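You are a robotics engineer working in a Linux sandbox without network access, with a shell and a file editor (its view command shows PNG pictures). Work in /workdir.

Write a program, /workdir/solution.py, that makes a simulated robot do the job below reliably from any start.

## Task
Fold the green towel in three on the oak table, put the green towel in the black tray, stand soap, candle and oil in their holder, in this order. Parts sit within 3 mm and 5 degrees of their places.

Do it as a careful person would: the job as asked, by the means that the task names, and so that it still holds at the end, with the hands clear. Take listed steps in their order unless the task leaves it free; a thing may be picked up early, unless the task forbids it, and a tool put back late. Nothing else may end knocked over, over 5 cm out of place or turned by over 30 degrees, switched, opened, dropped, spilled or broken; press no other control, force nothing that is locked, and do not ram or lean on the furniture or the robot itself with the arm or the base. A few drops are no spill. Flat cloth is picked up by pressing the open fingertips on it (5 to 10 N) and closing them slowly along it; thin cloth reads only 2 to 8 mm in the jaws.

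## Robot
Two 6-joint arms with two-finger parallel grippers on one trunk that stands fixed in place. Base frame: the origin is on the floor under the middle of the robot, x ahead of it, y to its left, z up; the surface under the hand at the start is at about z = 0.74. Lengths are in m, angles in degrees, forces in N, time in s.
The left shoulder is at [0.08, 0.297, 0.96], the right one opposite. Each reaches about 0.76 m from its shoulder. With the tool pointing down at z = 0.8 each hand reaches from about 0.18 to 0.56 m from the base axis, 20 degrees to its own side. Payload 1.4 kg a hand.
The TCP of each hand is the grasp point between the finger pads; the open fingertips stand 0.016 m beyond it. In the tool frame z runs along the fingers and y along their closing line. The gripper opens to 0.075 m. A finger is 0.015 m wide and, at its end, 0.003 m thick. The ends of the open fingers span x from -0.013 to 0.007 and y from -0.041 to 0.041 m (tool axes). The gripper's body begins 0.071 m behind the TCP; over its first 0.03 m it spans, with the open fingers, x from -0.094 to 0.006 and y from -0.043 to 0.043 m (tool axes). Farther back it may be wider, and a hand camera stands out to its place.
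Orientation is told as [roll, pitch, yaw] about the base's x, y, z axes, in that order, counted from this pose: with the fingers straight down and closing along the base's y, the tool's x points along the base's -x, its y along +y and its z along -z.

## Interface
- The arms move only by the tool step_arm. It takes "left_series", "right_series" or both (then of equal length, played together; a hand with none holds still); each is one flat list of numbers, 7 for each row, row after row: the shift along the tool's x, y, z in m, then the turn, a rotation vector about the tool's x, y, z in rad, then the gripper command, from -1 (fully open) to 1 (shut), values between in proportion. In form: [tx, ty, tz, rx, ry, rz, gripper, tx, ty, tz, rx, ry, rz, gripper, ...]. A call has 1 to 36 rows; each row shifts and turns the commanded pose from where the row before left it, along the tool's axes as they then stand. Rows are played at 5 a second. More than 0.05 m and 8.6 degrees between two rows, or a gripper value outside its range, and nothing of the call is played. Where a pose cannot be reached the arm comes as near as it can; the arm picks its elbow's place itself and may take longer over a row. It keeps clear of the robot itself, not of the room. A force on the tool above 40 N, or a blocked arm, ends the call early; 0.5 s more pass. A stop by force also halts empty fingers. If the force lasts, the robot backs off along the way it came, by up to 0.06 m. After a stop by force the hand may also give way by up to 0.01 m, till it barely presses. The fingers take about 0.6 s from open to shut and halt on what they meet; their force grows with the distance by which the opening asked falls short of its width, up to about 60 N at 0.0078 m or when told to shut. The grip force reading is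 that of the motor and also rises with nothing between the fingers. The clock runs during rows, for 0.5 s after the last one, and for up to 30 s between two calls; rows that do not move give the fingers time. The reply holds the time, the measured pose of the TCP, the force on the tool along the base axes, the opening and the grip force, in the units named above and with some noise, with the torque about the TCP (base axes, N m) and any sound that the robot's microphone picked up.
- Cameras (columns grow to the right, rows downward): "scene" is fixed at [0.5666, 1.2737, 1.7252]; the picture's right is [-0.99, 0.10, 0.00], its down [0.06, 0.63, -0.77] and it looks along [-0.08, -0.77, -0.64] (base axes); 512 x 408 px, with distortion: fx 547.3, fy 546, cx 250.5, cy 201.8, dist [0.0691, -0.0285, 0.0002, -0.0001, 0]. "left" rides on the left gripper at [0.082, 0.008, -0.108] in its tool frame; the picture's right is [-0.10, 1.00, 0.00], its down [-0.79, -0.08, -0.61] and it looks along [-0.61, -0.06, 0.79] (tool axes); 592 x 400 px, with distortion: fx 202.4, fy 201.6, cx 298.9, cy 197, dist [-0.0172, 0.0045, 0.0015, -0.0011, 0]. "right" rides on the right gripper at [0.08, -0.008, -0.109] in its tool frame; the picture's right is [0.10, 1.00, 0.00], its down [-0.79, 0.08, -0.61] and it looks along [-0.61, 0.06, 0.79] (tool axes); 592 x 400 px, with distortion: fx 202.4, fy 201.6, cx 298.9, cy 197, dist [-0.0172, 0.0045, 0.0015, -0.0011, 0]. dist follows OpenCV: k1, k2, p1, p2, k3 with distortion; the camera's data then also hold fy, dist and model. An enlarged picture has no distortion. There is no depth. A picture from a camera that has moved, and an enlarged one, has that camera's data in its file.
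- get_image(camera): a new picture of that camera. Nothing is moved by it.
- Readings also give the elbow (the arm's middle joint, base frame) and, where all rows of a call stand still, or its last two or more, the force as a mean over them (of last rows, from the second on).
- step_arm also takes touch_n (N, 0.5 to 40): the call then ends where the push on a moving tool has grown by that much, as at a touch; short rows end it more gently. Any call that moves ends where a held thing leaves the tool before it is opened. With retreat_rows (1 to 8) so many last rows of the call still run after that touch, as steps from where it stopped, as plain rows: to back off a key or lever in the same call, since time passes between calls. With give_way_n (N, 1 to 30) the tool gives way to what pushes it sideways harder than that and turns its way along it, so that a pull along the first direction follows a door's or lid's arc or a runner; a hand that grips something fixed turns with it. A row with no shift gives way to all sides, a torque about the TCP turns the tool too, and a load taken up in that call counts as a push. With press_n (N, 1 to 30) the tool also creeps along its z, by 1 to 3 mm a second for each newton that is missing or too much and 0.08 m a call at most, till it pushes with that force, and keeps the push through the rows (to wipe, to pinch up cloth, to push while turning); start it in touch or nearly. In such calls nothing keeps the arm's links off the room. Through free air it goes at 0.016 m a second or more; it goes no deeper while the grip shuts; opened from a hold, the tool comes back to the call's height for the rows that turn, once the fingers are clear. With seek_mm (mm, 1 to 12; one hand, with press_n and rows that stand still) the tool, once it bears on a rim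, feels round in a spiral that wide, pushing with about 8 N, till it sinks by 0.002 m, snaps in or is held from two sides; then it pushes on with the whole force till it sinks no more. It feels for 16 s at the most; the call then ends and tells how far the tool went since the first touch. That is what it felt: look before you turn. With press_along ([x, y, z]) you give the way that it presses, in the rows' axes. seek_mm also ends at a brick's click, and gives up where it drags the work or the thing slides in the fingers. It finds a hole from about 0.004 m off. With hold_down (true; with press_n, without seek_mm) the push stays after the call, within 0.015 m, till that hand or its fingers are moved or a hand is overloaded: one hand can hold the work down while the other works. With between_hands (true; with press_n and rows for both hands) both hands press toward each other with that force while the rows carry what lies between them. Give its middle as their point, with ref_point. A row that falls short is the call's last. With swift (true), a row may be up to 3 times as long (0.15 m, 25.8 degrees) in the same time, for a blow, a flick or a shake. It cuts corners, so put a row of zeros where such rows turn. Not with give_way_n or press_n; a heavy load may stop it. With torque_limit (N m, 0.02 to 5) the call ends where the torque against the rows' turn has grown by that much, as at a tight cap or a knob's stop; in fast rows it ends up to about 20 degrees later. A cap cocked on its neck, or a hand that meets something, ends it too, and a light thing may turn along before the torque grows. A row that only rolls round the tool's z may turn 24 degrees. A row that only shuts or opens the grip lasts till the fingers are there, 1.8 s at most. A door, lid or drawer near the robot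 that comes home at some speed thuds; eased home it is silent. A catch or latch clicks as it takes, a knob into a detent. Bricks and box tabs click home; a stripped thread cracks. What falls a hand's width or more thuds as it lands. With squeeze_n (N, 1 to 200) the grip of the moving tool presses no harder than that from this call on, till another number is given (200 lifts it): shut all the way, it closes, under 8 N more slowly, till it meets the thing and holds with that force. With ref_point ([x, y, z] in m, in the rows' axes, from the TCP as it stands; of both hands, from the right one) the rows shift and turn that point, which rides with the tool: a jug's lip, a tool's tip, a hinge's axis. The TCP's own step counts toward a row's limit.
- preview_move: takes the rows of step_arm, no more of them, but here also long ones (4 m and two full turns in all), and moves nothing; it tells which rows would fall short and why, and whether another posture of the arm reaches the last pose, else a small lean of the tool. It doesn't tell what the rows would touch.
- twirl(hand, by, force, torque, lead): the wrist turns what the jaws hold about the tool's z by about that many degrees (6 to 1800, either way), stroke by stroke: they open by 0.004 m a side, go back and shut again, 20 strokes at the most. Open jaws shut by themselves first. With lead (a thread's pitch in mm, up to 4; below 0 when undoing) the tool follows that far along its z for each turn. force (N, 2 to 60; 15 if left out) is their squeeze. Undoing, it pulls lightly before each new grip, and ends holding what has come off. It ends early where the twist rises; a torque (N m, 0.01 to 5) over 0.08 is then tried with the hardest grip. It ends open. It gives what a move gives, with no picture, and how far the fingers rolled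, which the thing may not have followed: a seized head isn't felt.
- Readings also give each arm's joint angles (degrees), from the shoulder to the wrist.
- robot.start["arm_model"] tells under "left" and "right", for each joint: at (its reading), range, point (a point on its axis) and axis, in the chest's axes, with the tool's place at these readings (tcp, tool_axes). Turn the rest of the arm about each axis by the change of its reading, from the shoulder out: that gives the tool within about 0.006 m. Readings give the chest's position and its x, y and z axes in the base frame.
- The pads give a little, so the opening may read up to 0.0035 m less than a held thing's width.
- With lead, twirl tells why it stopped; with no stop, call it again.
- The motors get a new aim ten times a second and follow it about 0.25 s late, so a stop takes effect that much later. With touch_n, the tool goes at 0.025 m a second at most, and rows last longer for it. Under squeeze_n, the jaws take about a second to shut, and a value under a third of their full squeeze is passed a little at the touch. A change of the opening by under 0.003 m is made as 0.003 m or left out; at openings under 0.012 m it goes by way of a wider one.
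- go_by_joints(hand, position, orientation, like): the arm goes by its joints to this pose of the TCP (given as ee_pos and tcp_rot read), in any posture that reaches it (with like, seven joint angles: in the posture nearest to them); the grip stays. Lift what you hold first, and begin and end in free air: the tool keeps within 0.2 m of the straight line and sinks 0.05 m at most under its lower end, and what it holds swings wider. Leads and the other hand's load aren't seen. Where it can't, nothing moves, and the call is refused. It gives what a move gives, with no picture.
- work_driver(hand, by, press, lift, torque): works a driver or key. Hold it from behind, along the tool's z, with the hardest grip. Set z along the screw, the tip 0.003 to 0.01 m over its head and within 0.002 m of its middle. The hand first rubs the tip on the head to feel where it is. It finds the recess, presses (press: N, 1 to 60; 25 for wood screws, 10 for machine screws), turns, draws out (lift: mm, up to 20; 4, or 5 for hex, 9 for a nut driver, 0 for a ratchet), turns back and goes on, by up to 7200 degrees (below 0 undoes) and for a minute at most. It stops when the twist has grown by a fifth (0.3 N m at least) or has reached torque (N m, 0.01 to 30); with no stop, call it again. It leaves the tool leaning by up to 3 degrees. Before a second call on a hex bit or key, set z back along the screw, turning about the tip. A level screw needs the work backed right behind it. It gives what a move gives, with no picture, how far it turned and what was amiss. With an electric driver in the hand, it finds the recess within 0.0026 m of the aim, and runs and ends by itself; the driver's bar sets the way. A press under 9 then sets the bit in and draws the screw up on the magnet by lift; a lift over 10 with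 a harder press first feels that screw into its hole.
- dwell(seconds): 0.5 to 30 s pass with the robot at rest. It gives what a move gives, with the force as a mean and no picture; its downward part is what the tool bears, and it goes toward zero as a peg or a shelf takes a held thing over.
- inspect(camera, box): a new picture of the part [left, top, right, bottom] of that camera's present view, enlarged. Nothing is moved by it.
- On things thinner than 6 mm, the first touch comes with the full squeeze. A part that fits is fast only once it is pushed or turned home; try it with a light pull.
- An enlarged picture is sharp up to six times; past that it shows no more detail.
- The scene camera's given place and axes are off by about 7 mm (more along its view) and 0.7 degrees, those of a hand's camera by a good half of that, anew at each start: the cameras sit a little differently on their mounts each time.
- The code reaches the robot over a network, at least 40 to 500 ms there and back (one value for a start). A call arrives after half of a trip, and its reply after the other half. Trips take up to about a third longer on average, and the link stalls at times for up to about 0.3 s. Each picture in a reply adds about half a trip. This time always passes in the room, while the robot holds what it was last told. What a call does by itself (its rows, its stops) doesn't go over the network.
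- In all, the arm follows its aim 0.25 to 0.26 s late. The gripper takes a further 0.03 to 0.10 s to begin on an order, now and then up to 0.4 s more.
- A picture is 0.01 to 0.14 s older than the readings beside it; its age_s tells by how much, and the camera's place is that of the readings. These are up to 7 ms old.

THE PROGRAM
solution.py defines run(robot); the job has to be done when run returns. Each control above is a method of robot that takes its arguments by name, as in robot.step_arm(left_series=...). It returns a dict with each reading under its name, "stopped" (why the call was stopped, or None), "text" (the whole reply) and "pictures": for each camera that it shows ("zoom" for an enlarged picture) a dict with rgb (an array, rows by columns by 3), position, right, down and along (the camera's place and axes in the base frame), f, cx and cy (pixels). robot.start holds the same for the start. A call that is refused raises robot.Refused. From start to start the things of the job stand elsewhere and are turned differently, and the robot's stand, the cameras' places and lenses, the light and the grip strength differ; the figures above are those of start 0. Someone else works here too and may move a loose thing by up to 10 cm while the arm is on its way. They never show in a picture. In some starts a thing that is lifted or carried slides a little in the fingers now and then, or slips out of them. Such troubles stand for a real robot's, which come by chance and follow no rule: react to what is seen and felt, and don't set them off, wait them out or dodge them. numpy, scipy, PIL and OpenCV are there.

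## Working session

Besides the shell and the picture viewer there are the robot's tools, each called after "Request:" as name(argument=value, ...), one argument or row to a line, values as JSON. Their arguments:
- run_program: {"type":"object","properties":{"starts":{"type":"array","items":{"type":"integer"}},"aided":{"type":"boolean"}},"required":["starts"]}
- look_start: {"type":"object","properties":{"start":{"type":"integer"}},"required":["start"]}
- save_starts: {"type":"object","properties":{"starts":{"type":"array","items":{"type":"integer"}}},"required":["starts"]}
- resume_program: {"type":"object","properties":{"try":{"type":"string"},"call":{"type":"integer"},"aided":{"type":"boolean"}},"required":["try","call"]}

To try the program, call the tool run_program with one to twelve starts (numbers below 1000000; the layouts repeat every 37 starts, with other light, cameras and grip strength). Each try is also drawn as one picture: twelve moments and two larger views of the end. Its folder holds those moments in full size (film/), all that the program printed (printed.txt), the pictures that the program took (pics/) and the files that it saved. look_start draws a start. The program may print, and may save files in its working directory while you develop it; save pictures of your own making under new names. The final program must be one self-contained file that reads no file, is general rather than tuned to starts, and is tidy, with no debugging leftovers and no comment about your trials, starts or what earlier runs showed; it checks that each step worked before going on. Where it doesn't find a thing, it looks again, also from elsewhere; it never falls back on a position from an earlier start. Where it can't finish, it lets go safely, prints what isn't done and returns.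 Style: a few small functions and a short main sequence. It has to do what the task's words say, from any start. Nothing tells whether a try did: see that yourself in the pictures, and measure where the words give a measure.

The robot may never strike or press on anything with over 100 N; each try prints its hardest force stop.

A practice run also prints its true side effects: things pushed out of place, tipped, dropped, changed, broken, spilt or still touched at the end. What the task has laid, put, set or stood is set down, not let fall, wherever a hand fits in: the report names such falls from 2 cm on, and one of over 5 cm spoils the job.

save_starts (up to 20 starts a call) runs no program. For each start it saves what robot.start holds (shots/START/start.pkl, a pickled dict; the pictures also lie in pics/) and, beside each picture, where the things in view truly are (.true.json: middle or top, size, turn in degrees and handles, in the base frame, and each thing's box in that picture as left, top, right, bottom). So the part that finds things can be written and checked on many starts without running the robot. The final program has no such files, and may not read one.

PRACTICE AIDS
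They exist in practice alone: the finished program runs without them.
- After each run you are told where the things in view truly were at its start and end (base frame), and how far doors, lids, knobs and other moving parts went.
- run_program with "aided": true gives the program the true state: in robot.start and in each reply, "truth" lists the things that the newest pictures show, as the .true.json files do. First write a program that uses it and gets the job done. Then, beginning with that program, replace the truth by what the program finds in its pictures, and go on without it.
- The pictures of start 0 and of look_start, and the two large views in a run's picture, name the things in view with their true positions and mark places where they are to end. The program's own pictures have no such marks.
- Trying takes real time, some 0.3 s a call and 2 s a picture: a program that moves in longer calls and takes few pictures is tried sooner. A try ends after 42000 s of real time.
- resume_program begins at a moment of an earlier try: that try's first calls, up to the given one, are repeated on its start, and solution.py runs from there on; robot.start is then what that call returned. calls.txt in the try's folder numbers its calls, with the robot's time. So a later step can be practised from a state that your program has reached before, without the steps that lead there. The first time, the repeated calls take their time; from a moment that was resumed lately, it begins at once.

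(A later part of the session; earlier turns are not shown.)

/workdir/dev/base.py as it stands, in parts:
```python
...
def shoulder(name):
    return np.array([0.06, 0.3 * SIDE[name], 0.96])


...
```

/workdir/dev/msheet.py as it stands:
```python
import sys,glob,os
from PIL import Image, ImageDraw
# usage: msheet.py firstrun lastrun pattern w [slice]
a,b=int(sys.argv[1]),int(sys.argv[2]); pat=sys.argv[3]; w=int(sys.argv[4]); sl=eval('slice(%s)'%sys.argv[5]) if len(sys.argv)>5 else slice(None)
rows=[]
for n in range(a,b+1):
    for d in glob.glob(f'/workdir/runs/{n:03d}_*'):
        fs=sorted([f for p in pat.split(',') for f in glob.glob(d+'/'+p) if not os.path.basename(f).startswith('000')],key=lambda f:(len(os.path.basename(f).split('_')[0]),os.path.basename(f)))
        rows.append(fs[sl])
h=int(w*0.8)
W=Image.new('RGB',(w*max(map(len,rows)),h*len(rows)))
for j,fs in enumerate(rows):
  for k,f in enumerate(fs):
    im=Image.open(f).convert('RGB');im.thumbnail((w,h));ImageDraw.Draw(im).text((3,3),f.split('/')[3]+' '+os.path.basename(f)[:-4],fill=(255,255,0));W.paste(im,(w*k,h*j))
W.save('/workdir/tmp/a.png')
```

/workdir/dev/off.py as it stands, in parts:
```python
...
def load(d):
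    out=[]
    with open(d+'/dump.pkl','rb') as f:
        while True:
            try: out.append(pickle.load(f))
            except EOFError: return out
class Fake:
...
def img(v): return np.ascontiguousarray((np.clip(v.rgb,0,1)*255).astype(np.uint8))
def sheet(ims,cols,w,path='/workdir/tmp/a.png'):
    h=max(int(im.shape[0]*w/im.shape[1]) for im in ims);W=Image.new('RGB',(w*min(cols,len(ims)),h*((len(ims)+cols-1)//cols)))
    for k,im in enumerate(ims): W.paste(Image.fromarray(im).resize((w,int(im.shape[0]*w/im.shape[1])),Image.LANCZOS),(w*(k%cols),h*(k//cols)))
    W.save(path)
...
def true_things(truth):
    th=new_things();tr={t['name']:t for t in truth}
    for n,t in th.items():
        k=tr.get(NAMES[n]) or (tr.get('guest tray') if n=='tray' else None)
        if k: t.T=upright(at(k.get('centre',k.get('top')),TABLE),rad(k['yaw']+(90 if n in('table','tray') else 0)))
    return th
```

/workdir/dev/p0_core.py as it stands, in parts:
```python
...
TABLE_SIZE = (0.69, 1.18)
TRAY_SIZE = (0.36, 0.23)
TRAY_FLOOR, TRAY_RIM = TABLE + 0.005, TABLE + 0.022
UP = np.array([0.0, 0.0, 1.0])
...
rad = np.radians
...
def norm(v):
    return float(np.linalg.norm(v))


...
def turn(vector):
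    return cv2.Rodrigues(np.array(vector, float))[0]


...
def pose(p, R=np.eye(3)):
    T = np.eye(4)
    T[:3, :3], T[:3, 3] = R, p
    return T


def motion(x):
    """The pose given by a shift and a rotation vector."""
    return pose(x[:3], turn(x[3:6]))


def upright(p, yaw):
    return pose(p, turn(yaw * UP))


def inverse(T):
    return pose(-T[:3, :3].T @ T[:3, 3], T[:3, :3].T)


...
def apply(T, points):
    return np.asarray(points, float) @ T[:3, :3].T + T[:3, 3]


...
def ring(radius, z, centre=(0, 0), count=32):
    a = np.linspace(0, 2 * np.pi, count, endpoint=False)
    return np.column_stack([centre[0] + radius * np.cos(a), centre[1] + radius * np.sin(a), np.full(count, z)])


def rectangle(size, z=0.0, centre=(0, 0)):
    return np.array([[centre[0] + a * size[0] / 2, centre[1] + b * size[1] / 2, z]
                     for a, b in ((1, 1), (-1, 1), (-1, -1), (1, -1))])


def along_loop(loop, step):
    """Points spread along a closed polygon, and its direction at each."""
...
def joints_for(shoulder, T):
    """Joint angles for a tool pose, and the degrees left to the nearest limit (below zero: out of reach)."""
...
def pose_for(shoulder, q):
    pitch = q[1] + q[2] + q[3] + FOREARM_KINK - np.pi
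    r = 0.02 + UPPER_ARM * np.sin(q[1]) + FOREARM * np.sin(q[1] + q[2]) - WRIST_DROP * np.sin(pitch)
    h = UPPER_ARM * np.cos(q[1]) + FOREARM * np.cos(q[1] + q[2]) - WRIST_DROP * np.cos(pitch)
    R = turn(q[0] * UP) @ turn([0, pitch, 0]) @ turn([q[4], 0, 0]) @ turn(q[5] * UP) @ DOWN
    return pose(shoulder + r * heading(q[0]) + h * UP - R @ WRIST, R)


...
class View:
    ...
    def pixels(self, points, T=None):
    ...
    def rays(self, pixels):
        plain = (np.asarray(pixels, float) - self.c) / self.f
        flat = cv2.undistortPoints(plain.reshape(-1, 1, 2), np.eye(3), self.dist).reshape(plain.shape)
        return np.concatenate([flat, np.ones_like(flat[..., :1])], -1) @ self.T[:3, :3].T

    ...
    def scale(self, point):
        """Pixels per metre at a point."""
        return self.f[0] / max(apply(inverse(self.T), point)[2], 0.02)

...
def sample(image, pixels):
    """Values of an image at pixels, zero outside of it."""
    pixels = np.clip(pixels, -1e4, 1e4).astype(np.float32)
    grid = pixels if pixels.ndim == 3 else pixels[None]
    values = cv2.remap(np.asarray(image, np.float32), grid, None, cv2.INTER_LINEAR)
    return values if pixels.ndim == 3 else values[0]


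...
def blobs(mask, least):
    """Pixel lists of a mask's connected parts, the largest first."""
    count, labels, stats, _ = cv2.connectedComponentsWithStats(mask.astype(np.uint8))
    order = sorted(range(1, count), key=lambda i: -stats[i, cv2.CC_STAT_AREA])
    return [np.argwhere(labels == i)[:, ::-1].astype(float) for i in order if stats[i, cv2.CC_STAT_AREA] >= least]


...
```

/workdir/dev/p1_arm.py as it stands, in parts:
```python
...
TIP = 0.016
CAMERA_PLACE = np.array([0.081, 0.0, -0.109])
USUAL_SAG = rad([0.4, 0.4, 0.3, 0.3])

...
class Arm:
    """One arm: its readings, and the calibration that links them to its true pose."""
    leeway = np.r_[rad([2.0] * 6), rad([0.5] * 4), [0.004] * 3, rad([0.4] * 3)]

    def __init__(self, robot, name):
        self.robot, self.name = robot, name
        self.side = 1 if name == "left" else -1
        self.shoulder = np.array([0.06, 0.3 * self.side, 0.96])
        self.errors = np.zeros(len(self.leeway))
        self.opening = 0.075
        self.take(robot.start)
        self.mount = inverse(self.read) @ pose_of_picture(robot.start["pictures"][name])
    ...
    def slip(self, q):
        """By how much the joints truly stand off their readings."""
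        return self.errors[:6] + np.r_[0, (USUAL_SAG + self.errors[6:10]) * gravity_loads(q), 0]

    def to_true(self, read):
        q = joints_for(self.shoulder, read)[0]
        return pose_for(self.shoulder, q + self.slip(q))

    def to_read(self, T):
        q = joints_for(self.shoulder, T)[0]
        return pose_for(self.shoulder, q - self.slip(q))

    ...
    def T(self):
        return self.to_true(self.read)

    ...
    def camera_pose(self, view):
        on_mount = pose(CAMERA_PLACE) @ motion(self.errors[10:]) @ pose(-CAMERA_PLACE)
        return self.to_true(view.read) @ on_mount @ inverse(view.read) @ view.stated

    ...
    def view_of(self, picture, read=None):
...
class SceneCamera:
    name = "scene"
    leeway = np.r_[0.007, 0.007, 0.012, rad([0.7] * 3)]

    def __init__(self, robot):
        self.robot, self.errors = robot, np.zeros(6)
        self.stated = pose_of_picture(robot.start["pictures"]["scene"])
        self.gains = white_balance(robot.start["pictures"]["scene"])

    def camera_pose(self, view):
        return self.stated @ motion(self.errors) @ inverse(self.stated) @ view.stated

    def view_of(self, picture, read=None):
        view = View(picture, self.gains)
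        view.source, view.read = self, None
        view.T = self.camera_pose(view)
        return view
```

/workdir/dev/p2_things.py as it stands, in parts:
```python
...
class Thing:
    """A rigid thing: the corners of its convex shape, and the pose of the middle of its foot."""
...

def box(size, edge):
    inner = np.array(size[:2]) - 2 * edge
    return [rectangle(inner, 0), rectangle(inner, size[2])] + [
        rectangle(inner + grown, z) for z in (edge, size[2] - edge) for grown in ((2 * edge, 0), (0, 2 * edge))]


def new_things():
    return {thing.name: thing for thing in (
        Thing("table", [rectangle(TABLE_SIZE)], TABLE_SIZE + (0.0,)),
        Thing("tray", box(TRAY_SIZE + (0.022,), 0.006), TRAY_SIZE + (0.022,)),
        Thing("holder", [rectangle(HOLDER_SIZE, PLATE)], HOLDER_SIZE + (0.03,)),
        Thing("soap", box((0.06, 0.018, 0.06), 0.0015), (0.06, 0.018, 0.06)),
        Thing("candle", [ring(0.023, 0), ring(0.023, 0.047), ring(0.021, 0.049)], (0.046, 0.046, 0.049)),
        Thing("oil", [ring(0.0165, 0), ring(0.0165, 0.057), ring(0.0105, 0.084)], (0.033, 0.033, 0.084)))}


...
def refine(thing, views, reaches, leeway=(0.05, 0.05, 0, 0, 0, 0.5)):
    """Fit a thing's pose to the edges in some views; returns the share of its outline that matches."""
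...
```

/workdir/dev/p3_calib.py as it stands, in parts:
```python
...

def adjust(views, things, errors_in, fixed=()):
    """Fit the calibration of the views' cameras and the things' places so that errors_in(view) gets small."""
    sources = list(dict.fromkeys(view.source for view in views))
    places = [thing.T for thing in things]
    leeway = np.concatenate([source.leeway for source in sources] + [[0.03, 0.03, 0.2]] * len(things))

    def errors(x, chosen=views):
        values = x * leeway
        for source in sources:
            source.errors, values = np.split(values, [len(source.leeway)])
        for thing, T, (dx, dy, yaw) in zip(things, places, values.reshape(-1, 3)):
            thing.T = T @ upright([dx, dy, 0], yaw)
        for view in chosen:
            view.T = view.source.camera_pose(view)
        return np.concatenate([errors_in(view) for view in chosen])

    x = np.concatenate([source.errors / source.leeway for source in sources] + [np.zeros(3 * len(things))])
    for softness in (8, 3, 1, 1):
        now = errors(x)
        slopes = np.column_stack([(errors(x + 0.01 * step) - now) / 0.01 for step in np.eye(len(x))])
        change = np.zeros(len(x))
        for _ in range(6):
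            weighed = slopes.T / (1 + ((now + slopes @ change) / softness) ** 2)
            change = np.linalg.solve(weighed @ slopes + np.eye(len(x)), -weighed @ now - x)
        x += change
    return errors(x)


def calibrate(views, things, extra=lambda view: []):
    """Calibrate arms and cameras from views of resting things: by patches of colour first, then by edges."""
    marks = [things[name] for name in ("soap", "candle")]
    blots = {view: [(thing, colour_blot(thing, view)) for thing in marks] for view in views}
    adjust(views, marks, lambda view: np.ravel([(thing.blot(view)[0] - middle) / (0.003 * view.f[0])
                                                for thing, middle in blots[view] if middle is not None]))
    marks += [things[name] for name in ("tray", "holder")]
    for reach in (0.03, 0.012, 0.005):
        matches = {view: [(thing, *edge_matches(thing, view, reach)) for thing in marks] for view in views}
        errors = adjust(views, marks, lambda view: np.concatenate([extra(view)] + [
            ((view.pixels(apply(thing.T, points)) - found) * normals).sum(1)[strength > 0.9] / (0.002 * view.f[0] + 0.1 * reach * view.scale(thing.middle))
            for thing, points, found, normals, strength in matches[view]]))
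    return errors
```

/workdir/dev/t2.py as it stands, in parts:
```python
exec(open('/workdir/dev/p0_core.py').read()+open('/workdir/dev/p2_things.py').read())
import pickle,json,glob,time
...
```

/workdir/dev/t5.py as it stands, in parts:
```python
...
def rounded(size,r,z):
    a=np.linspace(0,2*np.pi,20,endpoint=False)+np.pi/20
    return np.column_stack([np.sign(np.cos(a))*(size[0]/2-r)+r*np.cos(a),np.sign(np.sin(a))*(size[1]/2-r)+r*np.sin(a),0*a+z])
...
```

```bash
cd /workdir && python - <<'E'
s=open('/workdir/dev/p1_arm.py').read()
s=s.replace('USUAL_SAG = rad([0.4, 0.4, 0.3, 0.3])','USUAL_SAG = rad([0.3, 0.25, 0.6, 0.3])')
s=s.replace('''    leeway = np.r_[rad([2.0] * 6), rad([0.5] * 4), [0.004] * 3, rad([0.4] * 3)]
''','''    # How far off may be: the joints, their sag, the camera on its mount, and the shoulder.
    leeway = np.r_[rad([1.0] * 3 + [2.0] * 3), rad([0.3] * 4), [0.005] * 3, rad([0.4] * 3), [0.002] * 3, rad([0.5] * 3)]
''')
s=s.replace('''        return pose_for(self.shoulder, q + self.slip(q))

    def to_read(self, T):
        q = joints_for(self.shoulder, T)[0]
''','''        return self.stand() @ pose_for(self.shoulder, q + self.slip(q))

    def to_read(self, T):
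        q = joints_for(self.shoulder, inverse(self.stand()) @ T)[0]
''')
s=s.replace('''    def to_true(self, read):''','''    def stand(self):
        return pose(self.shoulder) @ motion(self.errors[16:]) @ pose(-self.shoulder)

    def to_true(self, read):''')
s=s.replace('motion(self.errors[10:])','motion(self.errors[10:16])')
s=s.replace("leeway = np.r_[0.007, 0.007, 0.012, rad([0.7] * 3)]","leeway = np.r_[0.007, 0.007, 0.012, rad([0.7, 0.7, 0.7, 1.5])]")
s=s.replace("robot, np.zeros(6)","robot, np.zeros(len(self.leeway))")
s=s.replace("return self.stated @ motion(self.errors) @","return upright(0, self.errors[6]) @ self.stated @ motion(self.errors) @")
open('/workdir/dev/p1_arm.py','w').write(s)
s=open('/workdir/dev/p2_things.py').read()
s=s.replace('''Thing("tray", box(TRAY_SIZE + (0.022,), 0.006), TRAY_SIZE + (0.022,)),''','''Thing("tray", [rounded(TRAY_SIZE, 0.012, z) for z in (0.002, 0.018)], TRAY_SIZE + (0.022,)),''')
s=s.replace("box((0.06, 0.018, 0.06), 0.0015)","box((0.0595, 0.0178, 0.06), 0.002)")
s=s.replace("[ring(0.023, 0), ring(0.023, 0.047), ring(0.021, 0.049)], (0.046, 0.046, 0.049)","[ring(0.0227, 0.001), ring(0.0227, 0.053), ring(0.021, 0.055)], (0.046, 0.046, 0.055)")
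s=s.replace('''def box(size, edge):''','''def rounded(size, radius, z):
    corners = ring(radius, z, count=20) @ turn(np.pi / 20 * UP).T
    return corners + np.sign(corners) * [size[0] / 2 - radius, size[1] / 2 - radius, 0]


def box(size, edge):''')
open('/workdir/dev/p2_things.py','w').write(s)
s=open('/workdir/dev/p3_calib.py').read()
s=s.replace("def adjust(views, things, errors_in, fixed=()):","def adjust(views, things, errors_in, trust=1.0):")
s=s.replace("weighed = slopes.T /","weighed = trust * slopes.T /")
s=s.replace("in matches[view]]))","in matches[view]]), trust=0.1)")
open('/workdir/dev/p3_calib.py','w').write(s)
s=open('/workdir/dev/p0_core.py').read()
s=s.replace("TRAY_SIZE = (0.36, 0.23)","TRAY_SIZE = (0.359, 0.229)")
open('/workdir/dev/p0_core.py','w').write(s)
E
cat > dev/t4.py <<'E'
exec(open('/workdir/dev/off.py').read())
def tips(arm,views):
    red=np.percentile([v.rgb[140:210,200:400,0] for v in views],70,axis=0);out=[]
    v=views[0]
    for s in (-1,1):
        e=v.pixels(apply(v.read,[0.007,s*0.039,TIP]),v.stated)
        g=np.stack(np.meshgrid(*[np.arange(-16,16.1,.25)]*2),-1)+e
        p=sample(red,g-[200,140]);m=p<(np.percentile(p,5)+np.percentile(p,70))/2
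        b=blobs(m,50)[0];top=b[b[:,1]<b[:,1].min()+6].mean(0)
        out.append(e+top/4-16)
    return np.array(out)
for d in sorted(glob.glob('/workdir/runs/011_*')):
    D=load(d);r=Fake(D[0][1]);A={n:Arm(r,n) for n in('left','right')};S=SceneCamera(r)
    th=true_things(D[0][1]['truth']);tt=true_things(D[0][1]['truth'])
    V=[]
    for t,x in D:
        if t in A: V.append(A[t].view_of(x['pictures'][t]))
        if t=='scene': V.append(S.view_of(x['pictures']['scene']))
        if t=='scenezoom': V.append(S.view_of(x['pictures']['zoom']))
        if t=='leftzoom': V.append(A['left'].view_of(x['pictures']['zoom'],V[-1].read))
    t0=time.time();e=calibrate(V,th)
    print(d[-8:],len(e),'med %.2f'%np.median(np.abs(e)),'%.1fs'%(time.time()-t0))
    for a in A.values():
        W=[v for v in V if v.source is a and v.f[0]<210];u=tips(a,W);v=W[0];Ti=inverse(a.to_true(v.read))
        o=apply(Ti,v.T[:3,3]);ry=v.rays(u)@Ti[:3,:3].T;P=o+ry*(TIP-o[2])/ry[:,2:]
        print('  ',np.degrees(a.errors[:10]).round(1),(a.errors[10:13]*1000).round(1),np.degrees(a.errors[13:16]).round(1),(a.errors[16:19]*1000).round(1),np.degrees(a.errors[19:]).round(1),'tips',(P[:,:2]*1000).round(1).ravel())
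    U=upright(0,-S.errors[6])
    print('  ',(S.errors[:3]*1000).round(),np.degrees(S.errors[3:]).round(2),{n:(((U@th[n].T)[:2,3]-tt[n].T[:2,3])*1000).round(1).tolist() for n in('soap','candle','tray','holder')})
    for v in V: v.__dict__.pop('smooth',0);v.__dict__.pop('hsv',0)
    pickle.dump((V,th,A,S),open('/workdir/tmp/cal_%s.pkl'%d.split('start')[1],'wb'))
E
python dev/t4.py
```

```text
1_start0 14234 med 0.34 24.7s
   [-0.8  0.2  0.3 -2.2 -0.1 -1.2  0.2 -0.  -0.1 -0. ] [-8.2 -2.1 -2.2] [-0.1 -0.1  0.1] [-0.9 -0.9 -0.1] [-0.2 -0.9 -0.2] tips [  3.3 -40.1   3.2  40.1]
   [-0.9  0.3  0.6  0.9 -0.6  0.2  0.   0.1 -0.   0. ] [ 8.  -2.6 -3.6] [-0.1  0.2  0. ] [0.8 1.1 2.5] [-0.1 -0.6 -0.2] tips [  7.7 -38.    5.7  39.8]
   [-2. -3. -1.] [ 0.65 -0.23 -0.36 -1.25] {'soap': [-1.1, 2.1], 'candle': [-1.3, 1.4], 'tray': [-1.3, 1.7], 'holder': [-0.8, 1.0]}
_start20 13171 med 0.37 24.1s
   [-0.7  0.6  0.  -1.3 -0.8  1.5  0.1 -0.1 -0.1  0.1] [-3.4  3.4  2.7] [-0.2  0.1 -0.1] [-0.7  0.7 -1.1] [-0.1 -1.  -0.2] tips [  3.  -40.    2.8  40.1]
   [-0.5  0.8 -0.7  2.2 -1.7 -1.2 -0.1  0.1 -0.  -0.1] [ 6.9 -0.7  4.5] [ 0.3 -0.5  0.1] [ 0.5 -0.2 -1.1] [-0.4 -0.6 -0.1] tips [ 19.7 -30.8  14.   34.4]
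   [  2.   4. -12.] [ 0.22 -0.27  0.15 -0.92] {'soap': [-0.4, -1.4], 'candle': [-1.1, -1.1], 'tray': [-3.3, -1.9], 'holder': [-1.7, -1.8]}
_start31 13228 med 0.41 24.3s
   [-0.1  0.6 -0.1 -0.  -0.4 -1.9 -0.   0.   0.1  0.2] [-5.9 -0.3  2.1] [-0.5  0.   0.1] [-0.2  0.1 -1.1] [-0.1 -0.9 -0. ] tips [  4.  -39.2   3.4  40. ]
   [-0.2 -0.  -0.2  0.7 -0.3 -1.8  0.  -0.   0.1 -0.2] [-0.2  0.2 -6.8] [-0.2 -0.1  0.1] [ 0.1 -0.1 -0.8] [-0.1 -0.4 -0. ] tips [  4.4 -40.1   4.5  38.4]
   [  2.  -0. -10.] [-0.19  0.24  0.07 -0.3 ] {'soap': [-2.1, 0.7], 'candle': [-2.2, 1.0], 'tray': [-0.8, 1.3], 'holder': [-1.0, 1.5]}
1_start7 14135 med 0.39 24.7s
   [1.1 0.6 1.  1.9 1.3 4.3 0.1 0.1 0.5 0.3] [-2.5 -1.7 -2.7] [-0.   0.1 -0.1] [ 1.1  0.8 -3. ] [ 0.  -1.8  0.3] tips [  3.7 -39.8   4.   39.6]
   [ 0.8  0.1 -0.2 -1.3  3.1  0.1  0.1 -0.   0.1 -0.2] [ 4.4 -0.1  1.9] [ 0.4 -0.3 -0. ] [-0.8 -0.7 -0.4] [-0.5 -1.   0.2] tips [  5.5 -38.9   5.7  40.4]
   [ 3. -2.  1.] [-0.26  1.03 -0.42  1.25] {'soap': [-4.6, 1.5], 'candle': [-4.6, 0.6], 'tray': [-1.8, 3.3], 'holder': [-5.0, 1.1]}
```

```bash
cd /workdir && cat > dev/t8.py <<'E'
exec(open('/workdir/dev/off.py').read())
H=[]
for st in (7,0,20,31):
    V,th,A,S=pickle.load(open(f'/workdir/tmp/cal_{st}.pkl','rb'))
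    for v in (V[1],[v for v in V if v.source is A['left'] and v.f[0]>210][0]):
        h=th['holder'];q=refine(h,[v],(0.004,0.002,0.001));H.append((v,h.T.copy(),np.linalg.norm([cv2.Sobel(cv2.GaussianBlur(v.rgb,(0,0),0.8),-1,*d) for d in((1,0),(0,1))],axis=(0,3))))
def score(loops,views):
    return sum(np.minimum(sample(g,v.pixels(apply(T,l))),0.8).mean() for v,T,g in views for l in loops)
def rg(p): return [ring(p[2],p[4],p[:2],64),ring(p[3],p[4],p[:2],64)]
def fr(p): return [along_loop(rectangle((p[2],p[3]),p[4],p[:2]),.002)[0],along_loop(rectangle((p[2]+2*p[5],p[3]+2*p[5]),p[4],p[:2]),.002)[0]]
res=[]
for f,b in ((rg,[(-45,45),(-45,45),(24,26.5),(26.8,29.5),(18,31)]),(rg,[(-45,45),(-45,45),(17,19.5),(19.8,22.5),(18,31)]),(fr,[(-20,20),(-45,45),(61,68),(19,25),(18,31),(1.5,3.5)])):
    r=optimize.differential_evolution(lambda p:-score(f(p/1000),H),b,seed=1,popsize=25,tol=1e-3,polish=False);print(r.x.round(2),r.fun);res+=f(r.x/1000)
ims=[]
for v,T,g in H:
    u=v.pixels(apply(T,[0,0,.015]));s=v.scale(T[:3,3])*0.085
    im=cv2.resize(img(v),None,fx=3,fy=3,interpolation=cv2.INTER_CUBIC)
    for l in res+[rectangle(HOLDER_SIZE,PLATE)]:
        for p in v.pixels(apply(T,l)): cv2.circle(im,tuple(np.round(p*3+1).astype(int)),2,(0,255,255),-1)
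    ims.append(cv2.getRectSubPix(im,(int(6*s),int(6*s)),tuple(map(float,u*3))))
sheet(ims,4,480)
E
time python dev/t8.py
```

```text
[-28.21 -20.78  26.5   26.8   23.34] -8.745790481567383
[ 33.   -20.62  19.5   20.02  26.23] -8.540888786315918
[ 0.05 35.43 63.45 21.28 22.65  2.12] -9.996100425720215
real	0m25.642s
user	0m25.198s
sys	0m0.437s
```

View /workdir/tmp/a.png

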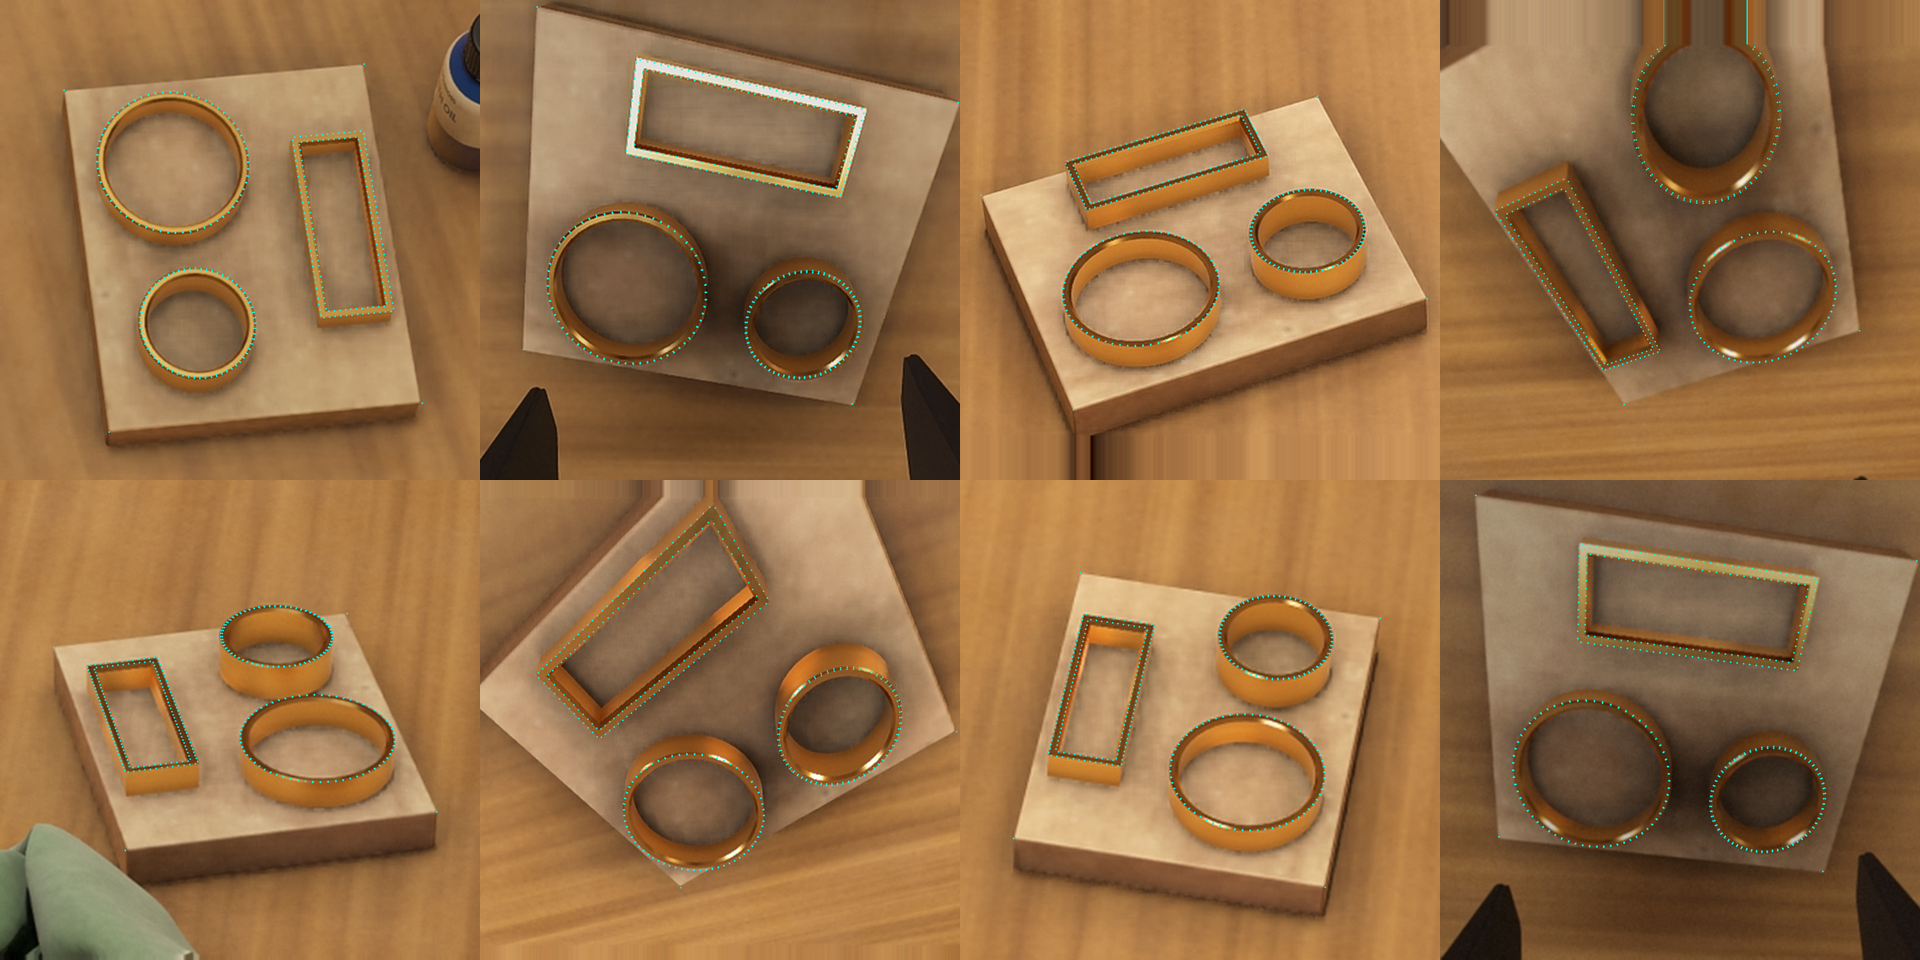

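```bash
cd /workdir
python dev/msheet.py 10 10 'pics/*zoom.png' 320; cat runs/010_start0/solution.py | tail -45
```

```text
    h.go(at(p, 0.84), Rg, g=g0)
    h.go(at(p, 0.765), step=0.015)
    if pic: h.robot.get_image(camera=h.name)
    gs = [g0] * 7 + list(np.linspace(g0, 1, 7)) + [1]
    t = time.time()
    r = h.robot.step_arm(**{h.name + '_series': [float(v) for g in gs for v in [0, 0, 0, 0, 0, 0, g]]}, press_n=press)
    h.g = 1; h.report(r, t); h.sync(r)
    if pic: h.robot.get_image(camera=h.name)
    return r
def pinch(h, p, Rg, g0=-0.2, press=7, pic=False):
    h.go(at(p, 0.84), lean(h.name, at(p, 0.84)) if Rg is None else Rg, g=g0)
    h.go(at(p, 0.768), step=0.02)
    if pic: h.robot.get_image(camera=h.name)
    gs = [g0] * 6 + list(np.linspace(g0, 1, 9)) + [1] * 2
    t = time.time()
    r = h.robot.step_arm(**{h.name + '_series': [float(v) for i, g in enumerate(gs) for v in [0.0006 * (-1) ** i, 0, 0, 0, 0, 0, g]]}, press_n=press)
    h.g = 1; h.report(r, t); h.sync(r)
    if pic: h.robot.get_image(camera=h.name)
    return r
def mv(h, p, yaw=None, t0=0, **kw):
    p = np.array(p, float)
    return h.go(p, lean(h.name, p, yaw, t0=t0), **kw)
def mv2(L, pl, R, pr, yl=None, yr=None, t0=0, **kw):
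    pl, pr = np.array(pl, float), np.array(pr, float)
    return both(L, pl, lean('left', pl, yl, t0=t0), R, pr, lean('right', pr, yr, t0=t0), **kw)
def main(robot):
    L, R = H(robot, 'left'), H(robot, 'right')
    c = np.array(towel(robot.start)['own_corners'])
    L.go([0.25, 0.5, 1.0], tool(0.5))
    p = c[0] + [0.0, -0.012, 0]
    pinch(R, p, None)
    mv(R, [p[0], p[1] - 0.05, 0.95])
    mv(R, [0.48, 0.0, 1.15])
    mv(R, [0.48, 0.03, 1.36], hold=2)
    mv(R, [0.45, -0.05, 1.25])
    mv(R, [0.42, -0.2, 1.1])
    r = snap(robot, c=np.array([.45, 0, 0.9]))
    c = np.array(towel(r)['own_corners'])
    p = c[2] + 0.012 * unit(at(R.p - c[2], 0))
    pinch(L, p, None, pic=True)
    mv(L, at(p, 0.9))
    mv2(L, [0.45, 0.265, 1.1], R, [0.45, -0.265, 1.1], hold=3)
    snap(robot, c=np.array([.45, 0, 0.95]))
    mv2(L, [0.55, 0.265, 1.0], R, [0.55, -0.265, 1.0], hold=3)
    snap(robot, c=np.array([.45, 0, 0.9]))
```

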